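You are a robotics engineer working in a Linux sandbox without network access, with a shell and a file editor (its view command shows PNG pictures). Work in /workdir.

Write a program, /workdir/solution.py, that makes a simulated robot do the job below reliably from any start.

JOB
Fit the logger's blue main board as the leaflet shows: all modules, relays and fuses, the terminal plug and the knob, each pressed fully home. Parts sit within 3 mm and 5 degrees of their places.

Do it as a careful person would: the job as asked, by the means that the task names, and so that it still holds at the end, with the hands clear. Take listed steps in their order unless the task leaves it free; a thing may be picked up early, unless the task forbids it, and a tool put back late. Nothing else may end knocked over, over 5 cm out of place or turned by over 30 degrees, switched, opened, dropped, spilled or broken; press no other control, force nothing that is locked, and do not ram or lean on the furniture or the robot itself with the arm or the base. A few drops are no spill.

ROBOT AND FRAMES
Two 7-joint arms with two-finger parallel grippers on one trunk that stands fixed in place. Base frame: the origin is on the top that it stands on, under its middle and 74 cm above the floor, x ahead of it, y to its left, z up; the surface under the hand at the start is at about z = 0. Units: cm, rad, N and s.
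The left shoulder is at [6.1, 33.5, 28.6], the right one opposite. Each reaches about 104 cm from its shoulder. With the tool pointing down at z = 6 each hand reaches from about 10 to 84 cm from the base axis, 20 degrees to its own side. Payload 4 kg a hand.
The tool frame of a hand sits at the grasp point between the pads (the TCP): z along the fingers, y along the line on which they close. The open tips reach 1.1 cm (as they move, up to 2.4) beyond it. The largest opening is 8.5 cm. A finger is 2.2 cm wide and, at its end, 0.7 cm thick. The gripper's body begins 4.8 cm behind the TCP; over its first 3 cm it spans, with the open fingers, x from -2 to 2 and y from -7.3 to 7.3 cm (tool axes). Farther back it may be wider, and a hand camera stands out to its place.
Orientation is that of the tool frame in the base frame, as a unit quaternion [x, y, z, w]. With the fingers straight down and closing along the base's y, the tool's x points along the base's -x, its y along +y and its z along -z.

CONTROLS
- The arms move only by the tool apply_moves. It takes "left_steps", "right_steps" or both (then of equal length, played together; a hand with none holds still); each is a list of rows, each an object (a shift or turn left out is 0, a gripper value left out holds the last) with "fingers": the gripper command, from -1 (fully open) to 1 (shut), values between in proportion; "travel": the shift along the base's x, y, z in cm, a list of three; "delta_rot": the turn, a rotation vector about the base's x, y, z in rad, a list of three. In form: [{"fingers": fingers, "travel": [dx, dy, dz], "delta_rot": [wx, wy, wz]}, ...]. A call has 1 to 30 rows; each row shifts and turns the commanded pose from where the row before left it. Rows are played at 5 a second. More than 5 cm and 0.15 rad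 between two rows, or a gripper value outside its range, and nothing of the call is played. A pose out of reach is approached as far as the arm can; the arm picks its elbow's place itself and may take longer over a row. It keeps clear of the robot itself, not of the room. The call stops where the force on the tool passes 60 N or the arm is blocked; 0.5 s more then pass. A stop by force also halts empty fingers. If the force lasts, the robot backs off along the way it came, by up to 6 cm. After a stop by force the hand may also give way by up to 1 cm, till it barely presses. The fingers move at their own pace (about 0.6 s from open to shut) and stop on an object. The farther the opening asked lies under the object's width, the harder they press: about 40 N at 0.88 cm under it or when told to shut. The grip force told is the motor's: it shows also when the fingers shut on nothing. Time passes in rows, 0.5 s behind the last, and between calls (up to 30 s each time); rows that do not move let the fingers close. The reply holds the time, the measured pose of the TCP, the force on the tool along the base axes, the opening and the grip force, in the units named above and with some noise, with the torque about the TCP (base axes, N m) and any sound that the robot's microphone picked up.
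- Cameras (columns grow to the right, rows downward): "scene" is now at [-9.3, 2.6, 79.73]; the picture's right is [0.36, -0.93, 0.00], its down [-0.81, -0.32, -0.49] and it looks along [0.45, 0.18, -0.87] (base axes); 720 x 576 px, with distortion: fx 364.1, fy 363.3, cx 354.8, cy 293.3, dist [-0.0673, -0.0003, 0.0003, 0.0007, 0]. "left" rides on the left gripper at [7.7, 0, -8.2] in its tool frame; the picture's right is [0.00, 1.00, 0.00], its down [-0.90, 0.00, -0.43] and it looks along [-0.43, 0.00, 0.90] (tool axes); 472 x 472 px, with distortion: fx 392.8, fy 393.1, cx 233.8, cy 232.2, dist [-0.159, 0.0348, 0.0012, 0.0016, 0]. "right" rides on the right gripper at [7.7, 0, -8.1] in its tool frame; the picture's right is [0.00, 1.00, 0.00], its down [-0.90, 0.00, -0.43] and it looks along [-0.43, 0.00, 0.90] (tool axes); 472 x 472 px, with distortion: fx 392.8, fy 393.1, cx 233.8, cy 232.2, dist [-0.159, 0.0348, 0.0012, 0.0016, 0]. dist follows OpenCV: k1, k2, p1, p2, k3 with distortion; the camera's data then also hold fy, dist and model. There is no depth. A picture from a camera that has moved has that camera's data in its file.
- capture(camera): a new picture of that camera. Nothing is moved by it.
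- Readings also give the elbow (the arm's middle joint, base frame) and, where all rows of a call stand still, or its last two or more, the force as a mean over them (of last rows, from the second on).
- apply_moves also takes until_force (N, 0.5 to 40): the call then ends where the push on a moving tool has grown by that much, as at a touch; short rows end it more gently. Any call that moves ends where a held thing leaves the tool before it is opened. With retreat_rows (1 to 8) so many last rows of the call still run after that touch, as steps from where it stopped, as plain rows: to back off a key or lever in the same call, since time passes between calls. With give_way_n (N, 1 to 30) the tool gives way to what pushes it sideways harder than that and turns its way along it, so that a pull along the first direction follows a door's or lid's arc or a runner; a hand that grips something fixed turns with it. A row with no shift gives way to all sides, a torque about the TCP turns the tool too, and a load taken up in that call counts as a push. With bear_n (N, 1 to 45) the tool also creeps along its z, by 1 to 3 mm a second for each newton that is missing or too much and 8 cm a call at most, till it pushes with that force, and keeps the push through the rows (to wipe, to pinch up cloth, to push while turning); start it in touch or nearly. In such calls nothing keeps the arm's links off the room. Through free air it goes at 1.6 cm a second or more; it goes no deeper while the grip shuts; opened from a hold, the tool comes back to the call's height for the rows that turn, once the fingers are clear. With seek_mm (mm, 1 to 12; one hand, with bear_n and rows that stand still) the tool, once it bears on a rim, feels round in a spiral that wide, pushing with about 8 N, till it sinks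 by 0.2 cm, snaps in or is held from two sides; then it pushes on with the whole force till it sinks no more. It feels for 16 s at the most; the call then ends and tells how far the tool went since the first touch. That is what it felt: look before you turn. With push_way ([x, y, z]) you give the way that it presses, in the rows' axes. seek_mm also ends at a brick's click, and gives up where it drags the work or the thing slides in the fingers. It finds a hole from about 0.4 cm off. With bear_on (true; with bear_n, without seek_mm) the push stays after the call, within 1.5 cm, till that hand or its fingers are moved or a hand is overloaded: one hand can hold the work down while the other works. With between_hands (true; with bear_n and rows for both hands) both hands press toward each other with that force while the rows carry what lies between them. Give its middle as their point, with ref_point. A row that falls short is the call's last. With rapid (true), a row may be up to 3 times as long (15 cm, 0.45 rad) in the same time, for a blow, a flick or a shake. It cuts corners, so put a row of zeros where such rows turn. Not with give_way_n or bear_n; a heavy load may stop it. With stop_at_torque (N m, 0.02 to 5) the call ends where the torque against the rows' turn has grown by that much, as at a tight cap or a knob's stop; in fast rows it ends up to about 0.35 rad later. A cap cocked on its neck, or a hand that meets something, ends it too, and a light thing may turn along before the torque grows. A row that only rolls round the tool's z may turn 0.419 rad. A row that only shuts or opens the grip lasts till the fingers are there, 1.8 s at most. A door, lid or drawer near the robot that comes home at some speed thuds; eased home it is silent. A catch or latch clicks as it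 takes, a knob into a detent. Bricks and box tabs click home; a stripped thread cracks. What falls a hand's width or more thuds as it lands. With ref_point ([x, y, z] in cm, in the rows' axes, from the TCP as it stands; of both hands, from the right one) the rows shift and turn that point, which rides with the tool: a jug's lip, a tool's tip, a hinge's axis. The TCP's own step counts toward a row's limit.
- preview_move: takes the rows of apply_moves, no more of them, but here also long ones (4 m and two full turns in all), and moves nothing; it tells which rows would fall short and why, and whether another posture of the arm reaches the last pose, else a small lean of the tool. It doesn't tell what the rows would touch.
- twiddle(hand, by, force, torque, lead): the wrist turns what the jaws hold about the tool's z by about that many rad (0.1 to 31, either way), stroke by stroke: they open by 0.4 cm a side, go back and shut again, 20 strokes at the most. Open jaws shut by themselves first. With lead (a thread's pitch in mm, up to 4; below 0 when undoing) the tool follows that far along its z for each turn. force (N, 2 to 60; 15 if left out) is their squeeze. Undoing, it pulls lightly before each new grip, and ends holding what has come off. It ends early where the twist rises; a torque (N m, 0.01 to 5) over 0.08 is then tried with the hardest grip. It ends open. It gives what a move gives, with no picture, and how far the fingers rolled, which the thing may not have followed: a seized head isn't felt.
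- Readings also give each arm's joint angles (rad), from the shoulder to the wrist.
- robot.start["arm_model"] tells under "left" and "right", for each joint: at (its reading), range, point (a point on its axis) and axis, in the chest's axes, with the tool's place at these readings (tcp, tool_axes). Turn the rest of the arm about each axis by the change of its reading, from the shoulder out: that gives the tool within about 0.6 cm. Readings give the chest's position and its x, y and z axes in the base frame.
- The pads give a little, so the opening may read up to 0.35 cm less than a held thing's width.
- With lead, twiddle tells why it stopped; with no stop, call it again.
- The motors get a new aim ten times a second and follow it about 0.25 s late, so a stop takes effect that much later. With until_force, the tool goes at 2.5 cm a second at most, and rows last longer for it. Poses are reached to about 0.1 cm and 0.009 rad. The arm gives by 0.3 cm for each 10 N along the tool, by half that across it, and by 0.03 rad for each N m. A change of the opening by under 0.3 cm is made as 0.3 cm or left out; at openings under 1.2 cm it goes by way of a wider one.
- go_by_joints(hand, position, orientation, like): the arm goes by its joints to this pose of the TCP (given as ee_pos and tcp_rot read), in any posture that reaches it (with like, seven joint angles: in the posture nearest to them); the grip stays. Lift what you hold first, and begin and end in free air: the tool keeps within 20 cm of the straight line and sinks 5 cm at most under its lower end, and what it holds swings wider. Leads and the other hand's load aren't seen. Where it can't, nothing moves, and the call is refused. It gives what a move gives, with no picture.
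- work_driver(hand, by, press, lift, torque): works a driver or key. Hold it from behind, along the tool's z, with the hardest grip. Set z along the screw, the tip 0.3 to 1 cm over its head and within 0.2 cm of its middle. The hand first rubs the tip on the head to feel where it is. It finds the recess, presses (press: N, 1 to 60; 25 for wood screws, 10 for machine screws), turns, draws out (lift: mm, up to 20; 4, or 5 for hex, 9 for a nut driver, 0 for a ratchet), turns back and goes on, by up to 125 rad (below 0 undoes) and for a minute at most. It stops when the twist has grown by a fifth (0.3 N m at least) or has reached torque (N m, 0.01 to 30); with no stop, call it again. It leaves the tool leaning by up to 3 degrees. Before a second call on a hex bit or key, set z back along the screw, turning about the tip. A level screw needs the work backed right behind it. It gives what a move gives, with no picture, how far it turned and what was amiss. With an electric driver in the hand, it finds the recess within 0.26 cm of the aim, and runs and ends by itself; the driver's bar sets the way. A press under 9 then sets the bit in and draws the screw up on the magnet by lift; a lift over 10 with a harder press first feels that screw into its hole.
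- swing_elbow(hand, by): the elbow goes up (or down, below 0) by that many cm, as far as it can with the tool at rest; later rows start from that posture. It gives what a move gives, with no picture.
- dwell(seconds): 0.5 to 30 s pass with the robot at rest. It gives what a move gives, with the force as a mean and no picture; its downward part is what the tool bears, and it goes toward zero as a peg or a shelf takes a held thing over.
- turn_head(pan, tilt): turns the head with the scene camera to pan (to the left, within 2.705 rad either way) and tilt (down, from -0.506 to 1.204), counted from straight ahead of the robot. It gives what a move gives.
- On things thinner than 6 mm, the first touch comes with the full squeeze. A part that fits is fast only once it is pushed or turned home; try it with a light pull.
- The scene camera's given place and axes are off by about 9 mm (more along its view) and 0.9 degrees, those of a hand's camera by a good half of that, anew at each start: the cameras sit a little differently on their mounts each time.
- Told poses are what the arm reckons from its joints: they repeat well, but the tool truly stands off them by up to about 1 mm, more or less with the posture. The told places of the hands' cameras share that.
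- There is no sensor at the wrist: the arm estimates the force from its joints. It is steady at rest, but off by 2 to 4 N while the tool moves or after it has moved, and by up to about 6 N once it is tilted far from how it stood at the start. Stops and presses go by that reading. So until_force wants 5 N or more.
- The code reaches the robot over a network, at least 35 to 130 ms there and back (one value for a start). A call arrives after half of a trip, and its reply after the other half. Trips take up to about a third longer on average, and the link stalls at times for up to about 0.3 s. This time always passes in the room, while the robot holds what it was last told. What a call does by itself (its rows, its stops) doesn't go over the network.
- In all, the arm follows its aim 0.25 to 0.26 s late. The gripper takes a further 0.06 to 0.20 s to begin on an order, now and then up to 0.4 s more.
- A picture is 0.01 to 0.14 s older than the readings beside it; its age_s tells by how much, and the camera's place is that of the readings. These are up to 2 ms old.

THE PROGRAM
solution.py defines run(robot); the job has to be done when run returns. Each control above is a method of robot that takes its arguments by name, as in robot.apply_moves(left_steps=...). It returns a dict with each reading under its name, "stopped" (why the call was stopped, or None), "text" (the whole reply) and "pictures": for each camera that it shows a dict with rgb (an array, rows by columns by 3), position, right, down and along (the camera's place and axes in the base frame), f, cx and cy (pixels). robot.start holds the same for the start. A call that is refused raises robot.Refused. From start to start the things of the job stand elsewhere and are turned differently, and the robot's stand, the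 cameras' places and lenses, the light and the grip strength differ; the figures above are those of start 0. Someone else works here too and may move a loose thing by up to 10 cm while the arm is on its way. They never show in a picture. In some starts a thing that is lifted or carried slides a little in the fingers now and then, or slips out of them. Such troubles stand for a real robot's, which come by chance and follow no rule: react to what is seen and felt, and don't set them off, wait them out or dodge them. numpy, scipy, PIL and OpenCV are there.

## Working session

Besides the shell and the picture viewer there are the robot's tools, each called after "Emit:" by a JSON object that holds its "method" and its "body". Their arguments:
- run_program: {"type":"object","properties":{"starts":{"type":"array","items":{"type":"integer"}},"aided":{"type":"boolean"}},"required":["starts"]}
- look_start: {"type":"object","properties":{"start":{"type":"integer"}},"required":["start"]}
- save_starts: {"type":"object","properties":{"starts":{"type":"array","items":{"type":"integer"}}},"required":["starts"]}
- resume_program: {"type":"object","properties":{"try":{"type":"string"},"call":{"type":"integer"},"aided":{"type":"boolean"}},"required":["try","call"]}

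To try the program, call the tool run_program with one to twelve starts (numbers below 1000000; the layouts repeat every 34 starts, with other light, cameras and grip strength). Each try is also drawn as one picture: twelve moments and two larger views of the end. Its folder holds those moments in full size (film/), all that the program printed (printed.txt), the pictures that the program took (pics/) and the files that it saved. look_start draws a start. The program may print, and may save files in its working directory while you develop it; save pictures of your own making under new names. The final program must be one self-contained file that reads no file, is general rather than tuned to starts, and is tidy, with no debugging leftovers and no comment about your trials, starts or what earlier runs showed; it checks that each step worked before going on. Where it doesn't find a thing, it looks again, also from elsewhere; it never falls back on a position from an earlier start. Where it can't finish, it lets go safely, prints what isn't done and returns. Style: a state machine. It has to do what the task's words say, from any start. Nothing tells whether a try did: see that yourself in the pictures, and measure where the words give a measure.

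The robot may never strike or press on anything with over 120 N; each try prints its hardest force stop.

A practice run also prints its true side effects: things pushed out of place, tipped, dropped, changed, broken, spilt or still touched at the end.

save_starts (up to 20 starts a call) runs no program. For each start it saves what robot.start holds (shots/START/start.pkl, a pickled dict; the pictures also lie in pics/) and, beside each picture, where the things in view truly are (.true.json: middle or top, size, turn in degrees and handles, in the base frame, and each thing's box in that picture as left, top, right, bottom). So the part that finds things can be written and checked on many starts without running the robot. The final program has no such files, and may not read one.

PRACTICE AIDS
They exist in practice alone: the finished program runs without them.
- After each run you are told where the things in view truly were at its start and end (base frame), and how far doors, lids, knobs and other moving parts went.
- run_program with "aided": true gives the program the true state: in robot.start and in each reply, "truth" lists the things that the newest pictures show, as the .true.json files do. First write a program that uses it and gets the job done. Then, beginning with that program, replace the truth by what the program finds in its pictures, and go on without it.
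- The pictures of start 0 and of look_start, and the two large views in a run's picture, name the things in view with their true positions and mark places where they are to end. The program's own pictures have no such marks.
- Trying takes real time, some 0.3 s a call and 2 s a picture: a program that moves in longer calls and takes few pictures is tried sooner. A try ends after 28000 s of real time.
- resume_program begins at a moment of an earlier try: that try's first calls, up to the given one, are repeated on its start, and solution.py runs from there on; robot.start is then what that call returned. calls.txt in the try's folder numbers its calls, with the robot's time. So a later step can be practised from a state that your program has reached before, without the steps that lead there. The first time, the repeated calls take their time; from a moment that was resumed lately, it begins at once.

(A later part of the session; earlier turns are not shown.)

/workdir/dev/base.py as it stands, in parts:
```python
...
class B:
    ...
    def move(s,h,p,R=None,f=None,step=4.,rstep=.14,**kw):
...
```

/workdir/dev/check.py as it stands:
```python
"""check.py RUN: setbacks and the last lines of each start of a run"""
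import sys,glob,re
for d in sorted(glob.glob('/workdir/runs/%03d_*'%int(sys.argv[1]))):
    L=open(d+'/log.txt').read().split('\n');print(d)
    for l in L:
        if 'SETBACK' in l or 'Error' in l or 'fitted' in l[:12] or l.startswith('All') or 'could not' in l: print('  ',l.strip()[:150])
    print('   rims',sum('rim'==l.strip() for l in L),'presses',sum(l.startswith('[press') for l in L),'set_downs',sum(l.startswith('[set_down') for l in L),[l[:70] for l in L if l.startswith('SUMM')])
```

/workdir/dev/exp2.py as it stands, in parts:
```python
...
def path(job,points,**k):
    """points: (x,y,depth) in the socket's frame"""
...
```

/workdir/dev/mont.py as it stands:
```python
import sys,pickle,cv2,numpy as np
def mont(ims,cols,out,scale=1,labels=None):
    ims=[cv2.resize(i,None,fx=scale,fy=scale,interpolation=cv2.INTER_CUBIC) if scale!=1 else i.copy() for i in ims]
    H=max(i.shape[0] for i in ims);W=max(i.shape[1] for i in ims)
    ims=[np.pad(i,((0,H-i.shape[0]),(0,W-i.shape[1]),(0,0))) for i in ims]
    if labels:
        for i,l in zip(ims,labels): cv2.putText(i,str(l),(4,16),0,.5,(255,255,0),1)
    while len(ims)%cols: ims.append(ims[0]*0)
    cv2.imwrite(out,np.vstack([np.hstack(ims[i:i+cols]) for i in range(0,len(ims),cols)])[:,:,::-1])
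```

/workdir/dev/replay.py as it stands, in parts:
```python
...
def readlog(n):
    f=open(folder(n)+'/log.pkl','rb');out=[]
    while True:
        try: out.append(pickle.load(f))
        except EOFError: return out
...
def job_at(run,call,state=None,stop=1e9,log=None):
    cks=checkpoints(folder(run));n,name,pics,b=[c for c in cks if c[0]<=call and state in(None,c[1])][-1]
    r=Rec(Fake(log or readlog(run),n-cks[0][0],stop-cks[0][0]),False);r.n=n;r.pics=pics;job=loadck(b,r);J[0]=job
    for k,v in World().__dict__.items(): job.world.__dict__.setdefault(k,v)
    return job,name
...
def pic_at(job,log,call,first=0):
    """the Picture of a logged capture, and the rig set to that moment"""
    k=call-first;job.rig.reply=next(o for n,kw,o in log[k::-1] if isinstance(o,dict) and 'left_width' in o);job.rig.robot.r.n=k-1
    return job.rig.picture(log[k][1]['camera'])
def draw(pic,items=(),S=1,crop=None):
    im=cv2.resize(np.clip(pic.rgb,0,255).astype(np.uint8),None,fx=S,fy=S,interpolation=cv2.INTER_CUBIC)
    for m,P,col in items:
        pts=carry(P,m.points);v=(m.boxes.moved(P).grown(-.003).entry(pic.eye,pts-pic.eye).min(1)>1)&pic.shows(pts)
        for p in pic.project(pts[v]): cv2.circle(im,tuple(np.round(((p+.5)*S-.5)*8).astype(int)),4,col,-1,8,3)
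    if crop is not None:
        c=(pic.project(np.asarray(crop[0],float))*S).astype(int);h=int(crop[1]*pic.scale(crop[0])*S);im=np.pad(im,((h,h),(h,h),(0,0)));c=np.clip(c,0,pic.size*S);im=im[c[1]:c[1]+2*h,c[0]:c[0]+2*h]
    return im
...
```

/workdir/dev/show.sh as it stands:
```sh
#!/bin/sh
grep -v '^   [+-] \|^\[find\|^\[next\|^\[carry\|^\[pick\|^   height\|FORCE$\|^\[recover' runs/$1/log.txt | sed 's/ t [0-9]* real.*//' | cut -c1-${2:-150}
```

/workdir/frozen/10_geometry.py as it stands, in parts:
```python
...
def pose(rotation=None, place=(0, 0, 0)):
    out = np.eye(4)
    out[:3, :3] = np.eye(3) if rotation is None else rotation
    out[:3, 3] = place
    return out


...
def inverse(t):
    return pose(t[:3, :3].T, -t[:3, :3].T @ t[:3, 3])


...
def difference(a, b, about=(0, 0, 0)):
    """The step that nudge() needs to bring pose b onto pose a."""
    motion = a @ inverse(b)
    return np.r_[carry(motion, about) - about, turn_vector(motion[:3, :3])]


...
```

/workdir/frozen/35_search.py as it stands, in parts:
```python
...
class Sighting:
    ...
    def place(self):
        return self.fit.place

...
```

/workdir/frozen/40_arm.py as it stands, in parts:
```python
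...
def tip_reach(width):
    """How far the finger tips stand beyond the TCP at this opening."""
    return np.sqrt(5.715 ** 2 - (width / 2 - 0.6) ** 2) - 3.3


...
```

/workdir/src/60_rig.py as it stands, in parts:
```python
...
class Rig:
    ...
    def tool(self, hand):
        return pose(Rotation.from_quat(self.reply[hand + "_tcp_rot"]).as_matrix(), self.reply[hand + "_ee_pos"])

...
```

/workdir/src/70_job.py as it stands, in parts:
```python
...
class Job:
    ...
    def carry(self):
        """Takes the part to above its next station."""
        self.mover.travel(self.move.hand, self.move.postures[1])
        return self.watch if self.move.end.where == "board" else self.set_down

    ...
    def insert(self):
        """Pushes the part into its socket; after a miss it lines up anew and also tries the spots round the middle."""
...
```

Emit:
{"method": "run_program", "body": {"starts": [15,16,17], "aided": true}}

```text
start 15: the program ran to its end; ended at 1577 s after 732 calls; force stops 0; side effects: none; picture: runs/030_start15/film.png
truly, at the start (base frame, cm): blue main board middle [27.5, -25.0, 2.1], turned -90.0 degrees; display module middle [40.4, 10.9, 0.9], turned -18.0 degrees; controller module middle [14.7, -4.7, 0.9], turned 127.0 degrees; red driver module middle [7.2, -19.6, 1.4], turned 58.0 degrees; purple shunt module middle [31.8, -43.4, 1.0], turned -25.0 degrees; orange relay middle [35.9, -57.2, 1.1], turned -23.0 degrees; orange relay middle [39.6, -20.8, 1.1], turned -126.0 degrees; red blade fuse middle [7.6, 8.4, 0.2], turned 22.0 degrees; blue blade fuse middle [32.1, -5.6, 0.2], turned 153.0 degrees; green terminal plug middle [23.6, -47.1, 0.8], turned -26.0 degrees; silver knob middle [5.5, -56.7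, 0.9], turned -80.0 degrees; fuse stand middle [27.5, 6.5, 0.6], turned -90.0 degrees; logger leaflet middle [56.3, -29.8, 13.3], turned -88.0 degrees
truly, at the end (base frame, cm): blue main board middle [27.5, -25.0, 2.1], turned -90.0 degrees; display module middle [31.3, -18.8, 3.0], turned -90.0 degrees; controller module middle [26.1, -18.4, 3.0], turned -90.0 degrees; red driver module middle [31.3, -26.4, 3.4], turned -90.0 degrees; purple shunt module middle [26.1, -25.8, 3.0], turned -90.0 degrees; orange relay middle [31.8, -32.2, 4.0], turned -91.0 degrees; orange relay middle [27.3, -32.2, 4.0], turned -90.0 degrees; red blade fuse middle [22.1, -16.5, 3.2], turned 91.0 degrees; blue blade fuse middle [22.1, -20.4, 3.2], turned 91.0 degrees; green terminal plug middle [22.2, -25.8, 3.2], turned -90.0 degrees; silver knob middle [23.1, -32.6, 3.9], turned 6.0 degrees
All parts are fitted.SUMMARY calls 732 pics 730 t 1577 real 767 (robot 549) fitted 10 setbacks 6:pick: part as planned x2; 7:pick: part as planned x1;

start 16: the program ran to its end; ended at 1398 s after 648 calls; force stops 0; side effects: none; picture: runs/030_start16/film.png
truly, at the start (base frame, cm): blue main board middle [27.5, -14.5, 2.1], turned -89.0 degrees; display module middle [32.4, 6.7, 0.9], turned 53.0 degrees; controller module middle [10.1, -4.0, 0.9], turned -108.0 degrees; red driver module middle [6.2, -20.7, 1.4], turned -173.0 degrees; purple shunt module middle [29.9, -41.7, 1.0], turned 104.0 degrees; orange relay middle [18.8, -36.0, 1.1], turned 117.0 degrees; orange relay middle [25.8, -31.5, 1.1], turned 92.0 degrees; red blade fuse middle [6.0, -12.9, 0.2], turned -120.0 degrees; blue blade fuse middle [40.1, 17.6, 0.2], turned 150.0 degrees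; green terminal plug middle [13.1, -20.6, 0.8], turned -124.0 degrees; silver knob middle [32.0, -32.7, 0.9], turned 175.0 degrees; logger leaflet middle [55.4, -13.2, 13.3], turned -98.0 degrees
truly, at the end (base frame, cm): blue main board middle [27.5, -14.5, 2.1], turned -89.0 degrees; display module middle [31.2, -8.2, 3.0], turned -89.0 degrees; controller module middle [26.0, -8.0, 2.9], turned -89.0 degrees; red driver module middle [31.3, -15.9, 3.4], turned -89.0 degrees; purple shunt module middle [26.1, -15.3, 3.0], turned -89.0 degrees; orange relay middle [27.5, -21.7, 4.0], turned -89.0 degrees; orange relay middle [31.8, -21.6, 4.0], turned -89.0 degrees; red blade fuse middle [21.9, -6.1, 3.2], turned 92.0 degrees; blue blade fuse middle [22.0, -10.0, 3.1], turned 91.0 degrees; green terminal plug middle [22.2, -15.5, 3.2], turned -89.0 degrees; silver knob middle [23.3, -22.2, 3.9], turned -163.0 degrees
All parts are fitted.SUMMARY calls 648 pics 645 t 1398 real 737 (robot 518) fitted 10 setbacks 1:inspect:an't be made out x1;

start 17: the program ran to its end; ended at 1733 s after 809 calls; force stops 0; side effects: none; picture: runs/030_start17/film.png
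truly, at the start (base frame, cm): blue main board middle [29.6, -21.4, 2.1], turned -95.0 degrees; display module middle [5.7, -13.3, 0.9], turned -159.0 degrees; controller module middle [43.7, 4.2, 0.9], turned 176.0 degrees; red driver module middle [21.1, -57.0, 1.4], turned -147.0 degrees; purple shunt module middle [39.3, -47.2, 1.0], turned -18.0 degrees; orange relay middle [23.8, -41.0, 1.1], turned -138.0 degrees; orange relay middle [33.8, -53.3, 1.1], turned -152.0 degrees; red blade fuse middle [37.2, -5.0, 0.2], turned -103.0 degrees; blue blade fuse middle [8.2, 8.5, 0.2], turned -21.0 degrees; green terminal plug middle [18.2, -38.9, 0.8], turned 170.0 degrees; silver knob middle [27.0, -53.0, 0.9], turned -93.0 degrees; fuse stand middle [27.5, 6.5, 0.6], turned -90.0 degrees; logger leaflet middle [55.2, -24.0, 13.3], turned -91.0 degrees
truly, at the end (base frame, cm): blue main board middle [29.6, -21.4, 2.1], turned -95.0 degrees; display module middle [34.0, -15.6, 3.0], turned -95.0 degrees; controller module middle [28.8, -14.8, 2.9], turned -95.0 degrees; red driver module middle [33.3, -23.2, 3.4], turned -95.0 degrees; purple shunt module middle [28.2, -22.1, 3.1], turned -95.0 degrees; orange relay middle [33.2, -29.0, 4.0], turned -95.0 degrees; orange relay middle [28.8, -28.6, 4.0], turned -95.0 degrees; red blade fuse middle [25.0, -12.4, 3.2], turned 86.0 degrees; blue blade fuse middle [24.7, -16.4, 3.3], turned 85.0 degrees; green terminal plug middle [24.3, -21.8, 3.2], turned -95.0 degrees; silver knob middle [24.6, -28.6, 3.9], turned 0.0 degrees
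All parts are fitted.SUMMARY calls 809 pics 806 t 1732 real 872 (robot 609) fitted 10 setbacks 1:inspect:an't be made out x2; 7:pick: part as planned x3;
```

```bash
cd /workdir; python3 dev/check.py 30; grep -h -B3 -A4 "seek" runs/030*/log.txt | cut -c1-170 | head -150
```

```text
/workdir/runs/030_start15
   !! SETBACK in pick step 6 #451: the fingers did not close on the part as planned
   !! SETBACK in pick step 6 #479: the fingers did not close on the part as planned
   !! SETBACK in pick step 7 #583: the fingers did not close on the part as planned
   All parts are fitted.
   rims 0 presses 0 set_downs 2 []
/workdir/runs/030_start16
   !! SETBACK in inspect step 1 #134: it can't be made out
   All parts are fitted.
   rims 0 presses 1 set_downs 3 []
/workdir/runs/030_start17
   !! SETBACK in inspect step 1 #169: it can't be made out
   !! SETBACK in inspect step 1 #184: it can't be made out
   !! SETBACK in pick step 7 #551: the fingers did not close on the part as planned
   !! SETBACK in pick step 7 #576: the fingers did not close on the part as planned
   !! SETBACK in pick step 7 #664: the fingers did not close on the part as planned
   All parts are fitted.
   rims 0 presses 0 set_downs 4 []
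     #199 rel [ 0.   -0.15  0.6  -0.05 -0.29 -0.28] F [-2.4, 0.7, 3.9] w 1.68 20N
     #200 apply_moves STOP stopped in row 2 (left hand): it sank and bears again, or is held from two sides; the commanded pose is now the measured one
     #200 heard snap
     #200 rel [-0.02 -0.15 -0.05  0.36 -0.22  1.01] F [-0.5, 0.0, 1.2] w 1.68 seek
     #201 rel [-0.01 -0.14 -0.1  -0.12  0.28  0.2 ] F [-1.7, 4.5, 14.7] w 1.68 20N
     #202 rel [-0.01 -0.16 -0.1  -0.2   0.2   0.04] F [0.5, -0.9, -0.5] w 1.68 
[verify] step 1 #204 pic 197 t 490 real 248 (robot 156)
   sight_board [ 0.05 -0.04  0.04 -0.35 -0.05 -0.12] sup 0.73 n 531
--
[insert] step 1 #170 pic 169 t 385 real 218 (robot 123)
     #171 apply_moves STOP stopped in row 15 (left hand): FORCE
     #171 rel [ 0.02  0.03  0.65 -0.01 -0.19 -0.13] F [-0.3, 0.5, 3.7] w 1.68 20N
     #172 rel [ 0.    0.02  0.33 -0.09  0.06  0.84] F [1.3, 1.3, 9.1] w 1.68 seek
     #173 apply_moves STOP stopped in row 14 (left hand): FORCE
     #173 heard snap
     #173 rel [ 0.02  0.02 -0.05  0.23  0.21  0.35] F [1.9, -0.8, 1.8] w 1.68 20N
[verify] step 1 #175 pic 169 t 412 real 233 (robot 138)
--
     #215 rel [ 0.02 -0.02  0.64  0.01 -0.33  0.03] F [-1.4, 0.4, 3.5] w 2.21 20N
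     #216 apply_moves STOP stopped in row 2 (left hand): it sank and bears again, or is held from two sides; the commanded pose is now the measured one
     #216 heard snap
     #216 rel [ 0.04 -0.01  0.    0.12 -0.46  0.37] F [-0.2, -1.0, 0.7] w 2.21 seek
     #217 rel [ 0.03 -0.01 -0.06  0.24  0.12  0.06] F [-2.7, 5.4, 17.1] w 2.21 20N
     #218 rel [ 0.03 -0.01 -0.06  0.24  0.12  0.06] F [0.0, -0.8, -0.7] w 2.21 
[verify] step 2 #220 pic 213 t 510 real 287 (robot 175)
   sight_board [ 0.02  0.07  0.01 -0.14 -0.27 -0.03] sup 0.57 n 523
--
[insert] step 5 #377 pic 376 t 823 real 433 (robot 285)
     #378 apply_moves STOP stopped in row 13 (right hand): FORCE
     #378 rel [-0.    0.03  0.64 -0.14  0.38 -0.39] F [0.5, -0.1, 2.2] w 2.81 20N
     #379 rel [ 0.19  0.11  0.01 -0.98 -0.25 -1.62] F [-2.8, 2.7, 9.9] w 2.81 seek
     #380 apply_moves STOP stopped in row 10 (right hand): FORCE
     #380 heard snap
     #380 rel [ 0.17  0.14 -0.11 -0.14  0.1  -0.54] F [-1.0, 2.6, 3.6] w 2.81 20N
[verify] step 5 #382 pic 376 t 849 real 448 (robot 299)
--
     #147 rel [ 0.01  0.    0.59 -0.1  -0.54  0.02] F [0.3, 1.7, 1.6] w 2.4 20N
     #148 apply_moves STOP stopped in row 2 (left hand): it sank and bears again, or is held from two sides; the commanded pose is now the measured one
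     #148 heard snap
     #148 rel [-0.01  0.01 -0.08  0.29 -0.12  0.83] F [0.6, -1.0, -1.2] w 2.4 seek
     #149 rel [-0.    0.01 -0.1   0.12  0.04  0.34] F [-1.3, 3.5, 13.9] w 2.4 20N
     #150 rel [-0.    0.01 -0.1   0.12  0.04  0.34] F [1.6, -1.8, -1.8] w 2.4 
[verify] step 0 #152 pic 145 t 366 real 207 (robot 117)
   sight_board [ 0.05  0.01  0.02 -0.12 -0.16 -0.19] sup 0.61 n 622
--
[insert] step 1 #220 pic 219 t 516 real 291 (robot 164)
     #221 apply_moves STOP stopped in row 17 (left hand): FORCE
     #221 rel [-0.01  0.04  0.68  0.09 -0.16 -0.24] F [-0.2, -0.3, 2.3] w 1.67 20N
     #222 rel [-0.02  0.01  0.38 -0.33  0.23 -0.4 ] F [-4.9, 3.7, 9.8] w 1.67 seek
     #223 apply_moves STOP stopped in row 14 (left hand): FORCE
     #223 heard snap
     #223 rel [ 0.01  0.02 -0.03  0.16  0.09  0.24] F [0.1, 1.1, 1.0] w 1.67 20N
[verify] step 1 #225 pic 219 t 544 real 304 (robot 177)
```

```bash
cd /workdir; cat dev/around.sh dev/span.sh; sh dev/span.sh 030_start15 425 520 | cut -c1-190
```

```text
#!/bin/sh
# around.sh RUN "pattern" before after
sh dev/show.sh $1 ${5:-135} | grep -v '^\[overlook\|^   leaflet' | grep -B${3:-6} -A${4:-0} "SETBACK in $2"
#!/bin/sh
# span.sh RUN FROM TO: the log between two call numbers
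sh dev/show.sh $1 ${4:-135} | grep -v '^\[\|leaflet' | awk -v a=$2 -v b=$3 '{if (match($0,/(#|pic )[0-9]+/)) {s=substr($0,RSTART,RLENGTH); gsub(/[^0-9]/,"",s); cur=s+0}; if (cur>=a && cur<=b) print}' | sed 's/  */ /g'
 measure red fuse (7.28 9.32 0.04 y22.2 t87.8) g14.5 q0.92 s0.88 n294 sc0.90 lead inf TRUE d[ 0.03 0.04 -0.13] y22 t88 pic 437
 settle table (7.30 9.33 0.18 y22.4 t88.4) TRUE d[0.06 0.05 0.01] y22 t88
 plan right w1.80 7l>7l table (24.67 -2.33 0.19 y-45.0 t88.4) cost 4.4
 confirm True (7.29 9.37 0.17 y21.9 t88.4) TRUE d[0.05 0.08 0. ] y22 t88 pic 445
 #449 shut w 0.00 F [1.2, -1.6, 3.8]
 gripped [-0. -0. 0. 0. 0. 0.] sup 0.00 n 0 marks 0 pic 450 TRUE d[-0. 0.06 0. ] y22/22 t88/88
 !! SETBACK in pick step 6 #451: the fingers did not close on the part as planned
 measure red fuse (7.17 9.29 0.10 y25.0 t86.5) g14.4 q0.83 s0.86 n296 sc0.84 lead inf TRUE d[ 0.07 0.03 -0.04] y25 t88 pic 466
 settle table (7.17 9.31 0.17 y24.4 t88.4) TRUE d[ 0.07 0.04 -0. ] y25 t88
 plan right w1.80 7h>7h table (23.33 -2.33 0.19 y45.0 t88.4) cost 4.3
 confirm True (7.18 9.27 0.17 y24.1 t88.4) TRUE d[ 0.07 0. -0.01] y25 t88 pic 473
 #477 shut w 0.00 F [0.9, 0.5, 4.4]
 gripped [ 0.02 -0.05 0.01 -0.08 -0. -0.02] sup 1.00 n 72 marks 72 pic 478 TRUE d[ 0.11 0. -0.01] y25/24 t88/88
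 !! SETBACK in pick step 6 #479: the fingers did not close on the part as planned
 measure red fuse (7.17 9.33 0.02 y24.3 t88.0) g14.3 q0.93 s0.87 n264 sc0.90 lead inf TRUE d[ 0.06 0.06 -0.14] y25 t88 pic 493
 settle table (7.25 9.25 0.18 y26.8 t88.4) TRUE d[ 0.18 -0. 0.01] y25 t88
 tumble right w1.92 rough 1 10l>10l (21.05 17.00 0.19 y90.0 t88.4) fall 0.0 lands 88
 confirm True (7.22 9.33 0.17 y24.3 t88.4) TRUE d[0.11 0.07 0. ] y25 t88 pic 500
 #504 shut w 1.92 F [0.5, -0.6, 0.6]
 gripped [ 0.02 0.07 0. 0.47 -0.02 -0.54] sup 0.90 n 108 marks 121 pic 505 TRUE d[ 0.14 -0. -0.1 ] y26/25 t88/88
 held [-0.04 -0.08 -0.02 -0.02 0.01 0. ] sup 0.97 n 114 pic 509 TRUE d[ 0.02 -0.03 -0.01] y91/90 t88/89
 #510 rel [ 0.02 1.78 0.11 -0.15 -0.07 -0.03] F [1.1, -0.4, 0.4] w 1.92 8N
 #511 rel [-0.04 0.23 0.01 -0.15 -0.07 -0.03] F [0.5, -0.3, 1.1] w 1.92 8N
 #512 rel [-0. 0. -0. -0.15 -0.07 -0.03] F [0.2, -0.1, 1.9] w 1.92 5N
```

```bash
cd /workdir; sh dev/span.sh 030_start17 530 700 | cut -c1-190
```

```text
 measure blue fuse (8.65 9.31 0.05 y-21.7 t89.0) g14.4 q0.95 s0.89 n311 sc0.92 lead inf TRUE d[ 0.1 -0.07 -0.13] y-21 t88 pic 537
 settle table (8.69 9.23 0.18 y-21.5 t88.4) TRUE d[ 0.15 -0.16 0.01] y-21 t88
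 plan right w1.80 7l>7l table (38.95 15.00 0.19 y-90.0 t88.4) cost 4.9
 confirm True (8.63 9.36 0.18 y-21.3 t88.4) TRUE d[ 0.08 -0.03 0.01] y-21 t88 pic 545
 #549 shut w 0.00 F [-1.1, 3.3, 3.9]
 gripped [ 0. 0. -0. 0. 0. 0.] sup 0.00 n 0 marks 0 pic 550 TRUE d[-0.36 0.09 0.01] y-21/-21 t88/88
 !! SETBACK in pick step 7 #551: the fingers did not close on the part as planned
 measure blue fuse (9.01 9.23 0.10 y-21.5 t89.7) g14.3 q0.94 s0.88 n306 sc0.91 lead inf TRUE d[ 0.06 -0.05 -0.09] y-21 t88 pic 563
 settle table (9.05 9.18 0.16 y-21.7 t88.4) TRUE d[ 0.1 -0.1 -0.01] y-21 t88
 plan right w1.80 7h>7h table (37.33 14.33 0.19 y135.0 t88.4) cost 5.2
 confirm True (8.99 9.19 0.16 y-21.2 t88.4) TRUE d[ 0.05 -0.09 -0.01] y-21 t88 pic 570
 #574 shut w 1.84 F [-0.6, 1.8, 1.0]
 gripped [0. 0. 0. 0. 0. 0.] sup 0.00 n 0 marks 0 pic 575 TRUE d[ 0.02 -0.08 -0.21] y-22/-21 t88/88
 !! SETBACK in pick step 7 #576: the fingers did not close on the part as planned
 measure blue fuse (9.11 9.18 0.09 y-22.9 t89.4) g14.0 q0.90 s0.77 n280 sc0.84 lead inf TRUE d[ 0.04 -0.09 -0.1 ] y-21 t88 pic 590
 settle table (9.13 9.24 0.18 y-20.6 t88.4) TRUE d[ 0.1 -0.05 0.01] y-21 t88
 tumble right w1.92 rough 1 10l>10l (22.00 16.05 0.19 y180.0 t88.4) fall 0.0 lands 88
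 confirm True (9.05 9.23 0.16 y-21.3 t88.4) TRUE d[ 0. -0.05 -0.01] y-21 t88 pic 597
 #601 shut w 1.92 F [-0.1, 0.4, 0.7]
 gripped [-0.08 0.07 -0.01 0.14 0.02 -0.23] sup 0.73 n 93 marks 127 pic 602 TRUE d[ 0.03 -0.15 -0.09] y-21/-21 t88/88
 held [ 0.1 -0.14 0.07 -0.05 -5.57 0.06] sup 0.72 n 87 pic 608 TRUE d[ 0.1 0.03 -0.15] y-180/-180 t88/83
 #609 rel [ 0.03 1.74 -0. -0.04 -0.26 -0.03] F [-0.3, 0.9, 0.1] w 1.92 8N
 #610 rel [-0.01 0.27 0.01 -0.04 -0.26 -0.03] F [-1.0, 1.5, 0.6] w 1.92 8N
 #611 rel [ 0.02 -0.09 0.01 -0.04 -0.26 -0.03] F [0.4, 0.5, 0.8] w 1.92 5N
 measure blue fuse (21.96 15.93 0.14 y178.7 t87.8) g16.7 q0.98 s0.84 n256 sc0.91 lead inf TRUE d[ 0.08 -0.12 -0.03] y178 t88 pic 623
 settle table (21.95 15.92 0.18 y178.7 t88.4) TRUE d[ 0.08 -0.13 0. ] y178 t88
 plan right w1.80 2>2 table (37.33 14.33 0.19 y135.0 t88.4) cost 3.7
 confirm True (21.87 15.98 0.16 y178.3 t88.4) TRUE d[ 0. -0.07 -0.01] y178 t88 pic 628
 #632 shut w 1.84 F [-0.8, 1.4, 1.1]
 gripped [-0.05 0.02 -0.01 0.35 -0.01 -0.2 ] sup 0.87 n 108 marks 115 pic 633 TRUE d[ 0.03 -0.13 -0.1 ] y178/178 t88/88
 held [ 0.03 0.07 0.02 -0.01 0. -0.14] sup 0.71 n 77 pic 636 TRUE d[ 0.02 -0.15 -0.13] y135/135 t88/88
 #637 rel [-0.01 1.79 0.23 -0.05 -0.09 -0.11] F [-0.6, 0.4, 0.1] w 1.84 8N
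 #638 rel [-0.02 0.28 0.04 -0.05 -0.09 -0.11] F [-3.1, 1.0, 0.5] w 1.84 8N
 #639 rel [-0.05 -0.08 -0.02 -0.05 -0.09 -0.11] F [-0.8, 1.7, 2.4] w 1.84 5N
 measure blue fuse (37.45 14.32 0.10 y134.3 t85.8) g17.0 q0.97 s0.79 n274 sc0.88 lead inf TRUE d[ 0.13 -0.12 -0.03] y135 t88 pic 651
 settle table (37.46 14.33 0.18 y134.4 t88.4) TRUE d[ 0.13 -0.11 0.01] y135 t88
 plan left w1.80 43l>45h board (24.73 -16.46 2.10 y85.0 t0.0) cost 7.1
 confirm True (37.45 14.34 0.11 y134.5 t88.4) TRUE d[ 0.13 -0.1 -0.07] y135 t88 pic 658
 #662 shut w 1.92 F [-2.0, -2.0, -1.0]
 gripped [ 0.05 0.05 0. 0.08 -0.05 0.05] sup 0.20 n 15 marks 48 pic 663 TRUE d[ 0.08 0.1 -0.2 ] y138/134 t88/88
 !! SETBACK in pick step 7 #664: the fingers did not close on the part as planned
 measure blue fuse (37.52 14.10 0.04 y136.7 t87.5) g16.7 q0.97 s0.83 n281 sc0.90 lead inf TRUE d[ 0.07 -0.11 -0.12] y137 t88 pic 673
 settle table (37.55 14.08 0.18 y137.3 t88.4) TRUE d[ 0.1 -0.12 0.01] y137 t88
 plan left w1.80 43h>45l board (24.73 -16.46 2.10 y85.0 t0.0) cost 7.1
 confirm True (37.49 14.10 0.17 y136.9 t88.4) TRUE d[ 0.04 -0.11 -0. ] y137 t88 pic 680
 #684 shut w 1.89 F [-1.3, -0.9, -1.4]
 gripped [-0.02 -0.12 -0.02 0.12 0. -0.13] sup 0.59 n 61 marks 104 pic 685 TRUE d[ 0.06 -0.08 -0.2 ] y137/137 t89/88
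 held [ 0.03 0.11 0.03 0.05 -0.01 -0.06] sup 0.78 n 78 pic 694 TRUE d[ 0.1 -0.03 -0.01] y85/85 t0/0
 sight_board [ 0.03 0.03 -0.02 -0.34 -0.19 -0.08] sup 0.57 n 800
 sight_board [ 0.08 -0.05 -0. -0.14 0.04 -0.09] sup 0.60 n 760
 watched [ 0.01 0. 0.04 0.12 3.92 -0.05] sup 0.80 n 183 pic 695 TRUE d[ 0.12 -0.03 -0.14] y85/85 t0/4
 #696 rel [-0.03 -0.03 1.36 -0.02 -0.12 -0.1 ] F [0.4, 0.5, -1.1] w 1.84 10N
 held [-0.01 -0.04 -0.01 -0.01 0.01 0.01] sup 0.77 n 78 pic 697 TRUE d[ 0.12 -0.03 -0.08] y85/85 t3/0
 sight_board [ 0.03 0.05 0.02 -0.22 -0.07 -0.07] sup 0.55 n 436
 sight_board [ 0.07 -0.04 0. -0.14 0.06 -0.09] sup 0.60 n 726
 watched [ 0.02 0. -0.05 0.02 -3.14 -0.04] sup 0.87 n 206 pic 698 TRUE d[ 0.16 -0.03 -0.06] y85/85 t3/3
 #699 rel [-0.02 0.03 0.99 0.08 0.02 -0.17] F [0.6, -1.3, -0.5] w 1.84 7N
 #700 heard snap
 #700 rel [ 0. 0.03 0.14 -0.18 -0.01 0.08] F [1.5, -1.4, 1.8] w 1.84 20N
 sight_board [ 0.02 0.07 -0.07 -0.26 0.01 0.12] sup 0.63 n 847
```

```bash
cd /workdir; cat dev/replay.py dev/pics.py; cat src/55_plan.py
```

```text
"""replay.py RUN CALL [STATE]: runs the Job from a checkpoint on the recorded replies"""
import sys,glob;sys.path.insert(0,'/workdir/dev')
from devrun import *
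import devrun
from mont import mont
def folder(n): return glob.glob('/workdir/runs/%03d_*'%int(n) if '_' not in str(n) else '/workdir/runs/%03d_start%s'%(int(n.split('_')[0]),n.split('_')[1]))[0]
def readlog(n):
    f=open(folder(n)+'/log.pkl','rb');out=[]
    while True:
        try: out.append(pickle.load(f))
        except EOFError: return out
class Diverged(BaseException): pass
class Fake:
    class Refused(Exception): pass
    def __init__(s,log,n,stop=1e9): s.log=log;s.n=n;s.start=log[0][2];s.stop=stop
    def __getattr__(s,name):
        def f(**kw):
            s.n+=1
            if s.n>=len(s.log) or s.n>s.stop or s.log[s.n][0]!=name: raise Diverged(s.n,name)
            if isinstance(s.log[s.n][2],str): raise s.Refused(s.log[s.n][2])
            return s.log[s.n][2]
        return f
def job_at(run,call,state=None,stop=1e9,log=None):
    cks=checkpoints(folder(run));n,name,pics,b=[c for c in cks if c[0]<=call and state in(None,c[1])][-1]
    r=Rec(Fake(log or readlog(run),n-cks[0][0],stop-cks[0][0]),False);r.n=n;r.pics=pics;job=loadck(b,r);J[0]=job
    for k,v in World().__dict__.items(): job.world.__dict__.setdefault(k,v)
    return job,name
PICS=[]
after(Rig,'picture',lambda r,*a:PICS.append(r))
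def play(run,call,stop=1e9,state=None,log=None):
    job,name=job_at(run,call,state,stop,log)
    if name!='survey': job.survey=getattr(job,name)
    try: job.run()
    except Diverged as e: print('diverged',e)
    return job
if os.path.exists('/workdir/viz/a.png'): os.remove('/workdir/viz/a.png')
def pic_at(job,log,call,first=0):
    """the Picture of a logged capture, and the rig set to that moment"""
    k=call-first;job.rig.reply=next(o for n,kw,o in log[k::-1] if isinstance(o,dict) and 'left_width' in o);job.rig.robot.r.n=k-1
    return job.rig.picture(log[k][1]['camera'])
def draw(pic,items=(),S=1,crop=None):
    im=cv2.resize(np.clip(pic.rgb,0,255).astype(np.uint8),None,fx=S,fy=S,interpolation=cv2.INTER_CUBIC)
    for m,P,col in items:
        pts=carry(P,m.points);v=(m.boxes.moved(P).grown(-.003).entry(pic.eye,pts-pic.eye).min(1)>1)&pic.shows(pts)
        for p in pic.project(pts[v]): cv2.circle(im,tuple(np.round(((p+.5)*S-.5)*8).astype(int)),4,col,-1,8,3)
    if crop is not None:
        c=(pic.project(np.asarray(crop[0],float))*S).astype(int);h=int(crop[1]*pic.scale(crop[0])*S);im=np.pad(im,((h,h),(h,h),(0,0)));c=np.clip(c,0,pic.size*S);im=im[c[1]:c[1]+2*h,c[0]:c[0]+2*h]
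    return im
if __name__=='__main__': play(sys.argv[1],int(sys.argv[2]),int(sys.argv[3]) if len(sys.argv)>3 else 1e9)
"""pics.py RUN "range(a,b)" [scale cols]: montage of the pictures of these call numbers"""
import sys,glob,cv2,pickle,os;sys.path.insert(0,'/workdir/dev')
from mont import mont
import numpy as np
n=sys.argv[1];d=glob.glob('/workdir/runs/%03d_*'%int(n) if '_' not in str(n) else '/workdir/runs/%03d_start%s'%(int(n.split('_')[0]),n.split('_')[1]))[0];sel=eval(sys.argv[2]);f=open(d+'/log.pkl','rb');n=pickle.load(open(d+'/ck.pkl','rb'))[0];ims=[];lab=[]
while n<=max(sel):
    try: name,kw,o=pickle.load(f)
    except EOFError: break
    if name=='capture' and n in sel: ims.append(np.clip(o['pictures'][kw['camera']]['rgb']*1.15,0,255).astype(np.uint8));lab.append('%d %s'%(n,kw['camera']))
    n+=1
mont(ims,min(len(ims),int(sys.argv[4]) if len(sys.argv)>4 else 4),'/workdir/viz/a.png',float(sys.argv[3]) if len(sys.argv)>3 else .7,lab)
# ---------------------------------------------------------------------------- planning grips and transfers

GAPE = 1.0          # how much wider than a part the fingers open
STANDOFF = 5.5      # the hand comes and goes straight from this far above a part
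STEEPEST = 1.15     # the farthest that the tool leans from straight down
HANDLING = 2.0      # the cost of setting a part down on the way
EASY = 3.0          # a move that costs less isn't worth improving
SLACK = 0.2         # by so much a measured place may eat into the room that was planned round the hand
CAMERA_LINE = unit(np.array([-7.7, 0, 9.5]))
FINGERS_DOWN = turn(EY * np.pi)
RELEASES = [turn(EX * roll) @ turn(EY * lean) @ FINGERS_DOWN
            for roll in (0, -0.3, 0.3, -0.6, 0.6) for lean in np.linspace(-1.35, 1.35, 19)]


@dataclass
class Move:
    """One arm takes a part to a station; grip is the tool's pose in the part's frame."""
    hand: str
    grip: np.ndarray
    width: float
    postures: tuple
    end: Station
    cost: float
    key: tuple = None
    rough: bool = False


def approaches(clasps, count):
    """So many ways to come at each clasp: for each way its clasp, and the tool pose with the tips at its middle."""
    held, tools = [], []
    for clasp_, angle, side in itertools.product(clasps, np.arange(count) * 2 * np.pi / count, (1, -1)):
        along = level(angle)
        rotation = np.array([np.cross(side * EZ, along), side * EZ, along]).T
        held.append(clasp_)
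        tools.append(clasp_.frame @ pose(rotation, -along * tip_reach(clasp_.width)))
    return held, np.array(tools)


class Planner:
    """Chooses arm, grip and stations for one part; spaces hold everything but that part."""

    def __init__(self, kind, spaces, postures, table, banned=(), rough=()):
        self.kind, self.spaces, self.now, self.table, self.banned = kind, spaces, postures, table, banned
        self.boxes = next(iter(spaces.values())).boxes
        self.clasps, self.tools = approaches([*kind.clasps, *rough], 36 if rough else 72)
        self.awkward, self.reach = lru_cache(None)(self._awkward), lru_cache(None)(self._reach)

    def _awkward(self, station):
        """The cost of each approach at a station (inf where the hand can't be there)."""
        tools = station.place @ self.tools
        lean, roll = np.arccos(np.clip(-tools[:, 2, 2], -1, 1)), np.abs(tools[:, 2, 1])
        cost = 0.9 * lean ** 2 + 0.4 * lean + 3 * roll + 0.5 * np.array([clasp_.dislike for clasp_ in self.clasps])
        if station.where == "board":
            cost += 0.8 * lean + 0.5 * np.abs(np.arccos(np.clip(-tools[:, 2, :3] @ CAMERA_LINE, -1, 1)) - 0.7)
        cost[(lean > STEEPEST) | (roll > 0.65)] = np.inf
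        open_ = np.nonzero(np.isfinite(cost))[0]
        if len(open_):
            gaps = self.boxes.near(station.place[:3, 3], 25).clearance(tools[open_], body_boxes(3.0), 1.5)
            cost[open_] += np.where(gaps > -0.4, 0.25 * (1.5 - gaps), np.inf)
        return cost

    def _reach(self, station, index, hand):
        """Postures above a station from which an arm can make an approach, with their strain."""
        tool, space = station.place @ self.tools[index], self.spaces[hand]
        if space.hand_gap(tool, body_boxes(3.0))[0] < -0.4:
            return np.empty((0, 7)), np.empty(0)
        return space.postures([raised(tool, STANDOFF), tool], hand_boxes(3.0, 0.3))

    def pads(self, index, stations):
        """Slides the pads over a clasp as far as the surroundings allow: the best grip and its cost."""
        clasp_, tool, margin = self.clasps[index], self.tools[index], self.kind.margin
        middle = clasp_.frame[:3, 3]
        around = Boxes.join([self.kind.model.solid.grown(-0.04)]
                            + [self.boxes.moved(inverse(station.place)).near(middle, 7) for station in stations])
        fingers = finger_boxes(clasp_.width + 2 * margin, clasp_.width + GAPE).grown(margin)
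        steps = np.linspace(-0.96, 0.96, 25)
        face = carry(clasp_.frame, np.array(list(itertools.product(steps, steps, [0]))) * clasp_.half)
        across, along = ((face - middle) @ tool[:3, :3])[:, [0, 2]].T
        shifts = np.linspace(-1.2, 1.2, 17)

        def grips(depths):
            out = np.tile(tool, (len(shifts), 1, 1))
            out[:, :3, 3] += np.outer(shifts, tool[:3, 0]) + np.outer(depths, tool[:3, 2])
            return out

        clear, blocked = np.full(len(shifts), along.min()), np.full(len(shifts), min(along.max(), 2.6 + along.min()))
        for _ in range(7):
            depths = (clear + blocked) / 2
            free = around.clearance(grips(depths), fingers, 0.01) > 0
            clear, blocked = np.where(free, depths, clear), np.where(free, blocked, depths)
        covered = (np.abs(across - shifts[:, None]) < 1.1) & (along < clear[:, None])
        area = covered.mean(1) * 4 * clasp_.half[0] * clasp_.half[1]
        centres = covered @ face / np.maximum(covered.sum(1), 1)[:, None]
        off_axis = np.abs((centres * (1, 1, 0)) @ np.cross(EZ, tool[:3, 1]))
        cost = 0.6 / np.sqrt(area + 1e-6) + 0.6 * off_axis + 0.1 * np.abs(shifts)
        best = cost.argmin()
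        return (grips(clear)[best], cost[best]) if area[best] > 0.06 else (None, np.inf)

    def passage(self, hand, station, grip, width, slack=0.0):
        """The standoff from which the open hand has a straight way to a grip: above it, else aslant; or None."""
        tool, shape = station.place @ grip, hand_boxes(width, 0.3 - slack, 0.02 - slack, width + GAPE)
        own, jaws = self.kind.model.solid.moved(station.place), hand_boxes(width + GAPE, -0.05 - slack)
        sideways = unit(np.cross(tool[:3, 1], EZ))
        slants = [np.cross(sideways, tool[:3, 1]) + sideways * slope for slope in (0, 0.4, -0.4, 0.9, -0.9, 1.6, -1.6)]
        heights = (0, 0.3, 0.7, 1.2, 2, 3.5, STANDOFF)
        for way in [EZ] if station.where == "board" else [EZ, *slants]:
            tools = np.array([pose(place=way / way[2] * height) @ tool for height in heights])
            if own.clearance(tools[1:], jaws).min() > 0 and self.spaces[hand].hand_gap(tools, shape).min() > 0:
                return tools[-1]
        return None

    def transfer(self, start, end, limit=np.inf):
        """The cheapest move between two stations that costs less than the limit, or None."""
        best, costs = None, self.awkward(start) + self.awkward(end) + end.cost
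        for index in np.argsort(costs)[:90]:
            if costs[index] + 1.2 >= limit or (best and costs[index] > costs.min() + 1.5 + 0.2 * best.cost):
                break
            grip, width = None, self.clasps[index].width
            for hand in self.spaces:
                if (hand, index) in self.banned or not all(len(self.reach(s, index, hand)[0]) for s in (start, end)):
                    continue
                (first, first_strain), (last, last_strain) = (self.reach(s, index, hand) for s in (start, end))
                first_cost = first_strain + 0.4 * effort(first, self.now[hand])
                pairs = first_cost[:, None] + effort(first[:, None], last) + last_strain
                if costs[index] + pairs.min() + 0.2 >= limit:
                    continue
                if grip is None:
                    grip, grip_cost = self.pads(index, (start, end))
                if grip is None:
                    break
                cost = costs[index] + pairs.min() + grip_cost
                if cost < limit and all(self.passage(hand, s, grip, width) is not None for s in (start, end)):
                    a, b = np.unravel_index(pairs.argmin(), pairs.shape)
                    best, limit = Move(hand, grip, width, (first[a], last[b]), end, cost, (hand, index)), cost
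        return best

    def cheapest(self, start, ends, limit=np.inf):
        best = None
        for end in ends:
            if not best or best.cost > EASY:
                best = self.transfer(start, end, best.cost if best else limit) or best
        return best

    def free_spots(self, start, goal, count):
        """Roomy points of the table, not far off the way between two points, with their costs."""
        spots = CELLS[::2, ::2][self.table.inset(CELLS[::2, ::2]) > 12]
        room = self.boxes[1:].distance(spots + 0.3 * EZ).min(1) - self.kind.model.radius
        tall = next(iter(self.spaces.values())).large.distance(spots + 5 * EZ).min(1)
        bases = np.array([np.linalg.norm((spots - space.chain.shoulder)[:, :2], axis=1)
                          for space in self.spaces.values()])
        cost = (0.012 * (np.linalg.norm(spots - start, axis=1) + np.linalg.norm(spots - goal, axis=1))
                + 0.15 * np.maximum(7 - room, 0) + 0.04 * np.maximum(18 - tall, 0)
                + 0.015 * np.maximum(np.abs(bases - 48) - 12, 0).sum(0) + 0.05 * np.maximum(22 - bases.min(0), 0)
                + 0.05 * np.maximum(22 - np.linalg.norm(spots, axis=1), 0))
        cost[(room < 3) | (bases.min(0) < 13) | (np.linalg.norm(spots, axis=1) < 14)] = np.inf
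        cost -= cost.min()
        for _ in range(count):
            best = cost.argmin()
            if np.isfinite(cost[best]):
                yield spots[best], cost[best]
                cost = np.where(np.linalg.norm(spots - spots[best], axis=1) < 11, np.inf, cost)

    def detour(self, start, goals, limit):
        """The first of two moves by way of the table, where the part is set upright, or else as it lies now."""
        best, sides = None, [up for up in self.kind.sides if up[2] > 0.99]
        sides += [up for up in [self.kind.nearest_side(start.place[2, :3])] if abs(up[2]) < 0.4]
        spots = list(self.free_spots(start.place[:3, 3], goals[0].place[:3, 3], 6 if limit == np.inf else 2))
        for up, (spot, cost) in itertools.product(sides, spots):
            places = [self.kind.model.laid(turn(EZ * yaw) @ lifting(up), *spot[:2]) for yaw in EIGHTHS]
            stations = [Station(place, "table", cost + 1 - up[2]) for place in places]
            firsts = [self.transfer(start, station, limit - HANDLING - 2) for station in stations]
            for first in sorted(filter(None, firsts), key=lambda move: move.cost)[:4]:
                second = self.cheapest(first.end, goals, limit - HANDLING - first.cost)
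                if second:
                    best, limit = first, first.cost + HANDLING + second.cost
            if best:
                break
        return best

    def plan(self, start, goals):
        """The next move toward one of the goals: straight there, or by way of the table; else None."""
        best = self.cheapest(start, goals)
        if best and best.cost < 2 * HANDLING + 3:
            return best
        return self.detour(start, goals, best.cost if best else np.inf) or best

    def releases(self, grip, width):
        """Ways to let a held part go on the table, the best first: cost, the part's rotation, its height to fall."""
        model, shape = self.kind.model, hand_boxes(width, 0.4, 0.03, width + GAPE)
        rotations = np.array([*map(lifting, self.kind.all_sides), *(tool @ grip[:3, :3].T for tool in RELEASES)])
        places = np.array([pose(rotation) for rotation in rotations])
        tools, ups = places @ grip, rotations[:, 2]
        falls = np.maximum(model.solid.bottoms(places) - shape.bottoms(tools), 0)
        landings = self.kind.landing(unit(ups[:, None] + 0.1 * CORNERS[[0, 3, 5, 6]]).reshape(-1, 3)).reshape(-1, 4, 3)
        tilts, topples = np.arccos(landings[..., 2].clip(-1, 1)), np.linalg.norm(landings - ups[:, None], axis=2)
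        costs = (4 * tilts + 2 * topples).mean(1) + falls + 0.5 * falls ** 2
        costs += 1 + tools[:, 2, 2] + np.abs(tools[:, 2, 1])
        costs[tools[:, 2, 2] > -0.2] = np.inf
        return [(costs[k], rotations[k], falls[k]) for k in np.argsort(costs)[:12]]

    def set_aside(self, hand, place, grip, width, firsts=None):
        """A move that takes a gripped part to the open table and leaves it as near to upright as it can; or None."""
        firsts = np.array([self.now[hand]]) if firsts is None else firsts
        spots = list(self.free_spots(place[:3, 3], place[:3, 3], 5))
        for (_, rotation, fall), (spot, _) in itertools.product(self.releases(grip, width), spots):
            moves = []
            for yaw in EIGHTHS:
                station = Station(self.kind.model.laid(turn(EZ * yaw) @ rotation, *spot[:2], fall))
                tool = station.place @ grip
                lasts, strain = self.spaces[hand].postures([raised(tool, STANDOFF), tool], hand_boxes(3.0, 0.3))
                if len(lasts) and self.passage(hand, station, grip, width, SLACK / 2) is not None:
                    pairs = 1.7 * effort(firsts[:, None], lasts) + strain
                    a, b = np.unravel_index(pairs.argmin(), pairs.shape)
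                    moves.append(Move(hand, grip, width, (firsts[a], lasts[b]), station, pairs.min()))
            if moves:
                return min(moves, key=lambda move: move.cost + RANDOM.random())
        return None

    def tumble(self, start):
        """A move that takes the part by any grip and sets it aside; chance keeps it from being the same each time."""
        costs, options = self.awkward(start), []
        for index in np.nonzero(np.isfinite(costs))[0]:
            grip, cost = self.pads(index, (start,))
            if grip is not None:
                release = self.releases(grip, self.clasps[index].width)[0][0]
                options.append((0.5 * costs[index] + cost + release + RANDOM.random(), index, grip))
        for (_, index, grip), hand in itertools.product(sorted(options), RANDOM.permutation(HANDS).tolist()):
            clasp_, (firsts, strain) = self.clasps[index], self.reach(start, index, hand)
            if len(firsts) and self.passage(hand, start, grip, clasp_.width) is not None:
                move = self.set_aside(hand, start.place, grip, clasp_.width, firsts[strain < strain.min() + 0.7])
                if move:
                    return replace(move, rough=clasp_.rough)
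        return None
```

```bash
cd /workdir; OMP_NUM_THREADS=1 python3 - <<'E'
import sys;sys.path.insert(0,'dev')
from replay import *
ims=[];lab=[]
for run,calls in (('30_15',(449,477,504)),('30_17',(549,574,601,632,662,684))):
    log=readlog(run)
    for c in calls:
        job,name=job_at(run,c-1,'pick',log=log)
        h=job.move.hand;o=log[c-1][2];o2=log[c][2]
        job.rig.reply=o;T=job.rig.tool(h);want=job.part.place@job.move.grip
        job.rig.reply=o2;T2=job.rig.tool(h)
        print(run,c,'off',difference(T,want,want[:3,3])*(1,1,1,57,57,57),'after',(T2-want)[:3,3],'tipz',[round(carry(T,np.array([x,0,tip_reach(job.move.width)]))[2],2) for x in(-1.1,0,1.1)],'F',o[h+'_contact_force'],o2[h+'_contact_force'],'w',o2[h+'_width'], 'part in tool',(inverse(T)@job.part.place@pose(place=(0,0,1.1)))[:3,3])
        p=pic_at(job,log,c+1);ims.append(draw(p,(),4,(job.part.middle,3)));ims[-1]=cv2.resize(ims[-1],(400,400));lab.append('%s %d'%(run,c))
mont(ims,3,'viz/a.png',1,lab)
E
```

```text
30_15 449 off [-0.04 -0.02  0.05 -0.08  0.19 -0.08] after [-0.07  0.05  0.18] tipz [np.float64(0.37), np.float64(0.24), np.float64(0.11)] F [1.2, -0.6, 0.9] [1.2, -1.6, 3.8] w 0.0 part in tool [-0.59  0.05  2.51]
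30_15 477 off [ 0.   -0.06  0.03 -0.08  0.01  0.23] after [-0.03  0.03  0.21] tipz [np.float64(0.09), np.float64(0.22), np.float64(0.35)] F [1.5, -0.3, 2.0] [0.9, 0.5, 4.4] w 0.0 part in tool [ 0.54 -0.02  2.49]
30_15 504 off [-0.01 -0.01 -0.01  0.03  0.03  0.28] after [-0.03 -0.04 -0.03] tipz [np.float64(0.43), np.float64(0.24), np.float64(0.05)] F [0.8, -0.7, 0.6] [0.5, -0.6, 0.6] w 1.92 part in tool [0.01 0.01 2.44]
30_17 549 off [ 0.   -0.   -0.03  0.02 -0.09  0.08] after [-0.01  0.11  0.21] tipz [np.float64(0.28), np.float64(0.16), np.float64(0.03)] F [-1.1, 0.5, 1.9] [-1.1, 3.3, 3.9] w 0.0 part in tool [-0.6  -0.01  2.42]
30_17 574 off [-0.03  0.   -0.   -0.05 -0.   -0.1 ] after [-0.03  0.   -0.01] tipz [np.float64(0.06), np.float64(0.19), np.float64(0.32)] F [-0.9, 1.8, 1.0] [-0.6, 1.8, 1.0] w 1.84 part in tool [ 0.59 -0.03  2.47]
30_17 601 off [-0.03 -0.02  0.02  0.17 -0.02 -0.04] after [-0.02 -0.02  0.02] tipz [np.float64(0.45), np.float64(0.26), np.float64(0.07)] F [0.3, 0.7, 0.6] [-0.1, 0.4, 0.7] w 1.92 part in tool [0.03 0.02 2.47]
30_17 632 off [-0.   -0.01 -0.08 -0.02  0.03 -0.04] after [ 0.01 -0.02  0.02] tipz [np.float64(-0.04), np.float64(-0.01), np.float64(0.02)] F [-1.6, 1.8, 2.0] [-0.8, 1.4, 1.1] w 1.84 part in tool [0.61 0.   2.23]
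30_17 662 off [-0.04 -0.06  0.01 -0.15 -0.05 -0.03] after [0.01 0.04 0.02] tipz [np.float64(1.53), np.float64(0.77), np.float64(0.02)] F [-1.2, -2.4, -1.6] [-2.0, -2.0, -1.0] w 1.92 part in tool [ 0.96 -0.02  2.37]
30_17 684 off [ 0.02  0.   -0.01 -0.16  0.24  0.19] after [ 0.02  0.   -0.03] tipz [np.float64(0.07), np.float64(0.83), np.float64(1.59)] F [-1.1, -0.7, -1.4] [-1.3, -0.9, -1.4] w 1.89 part in tool [-0.89  0.01  2.42]
```

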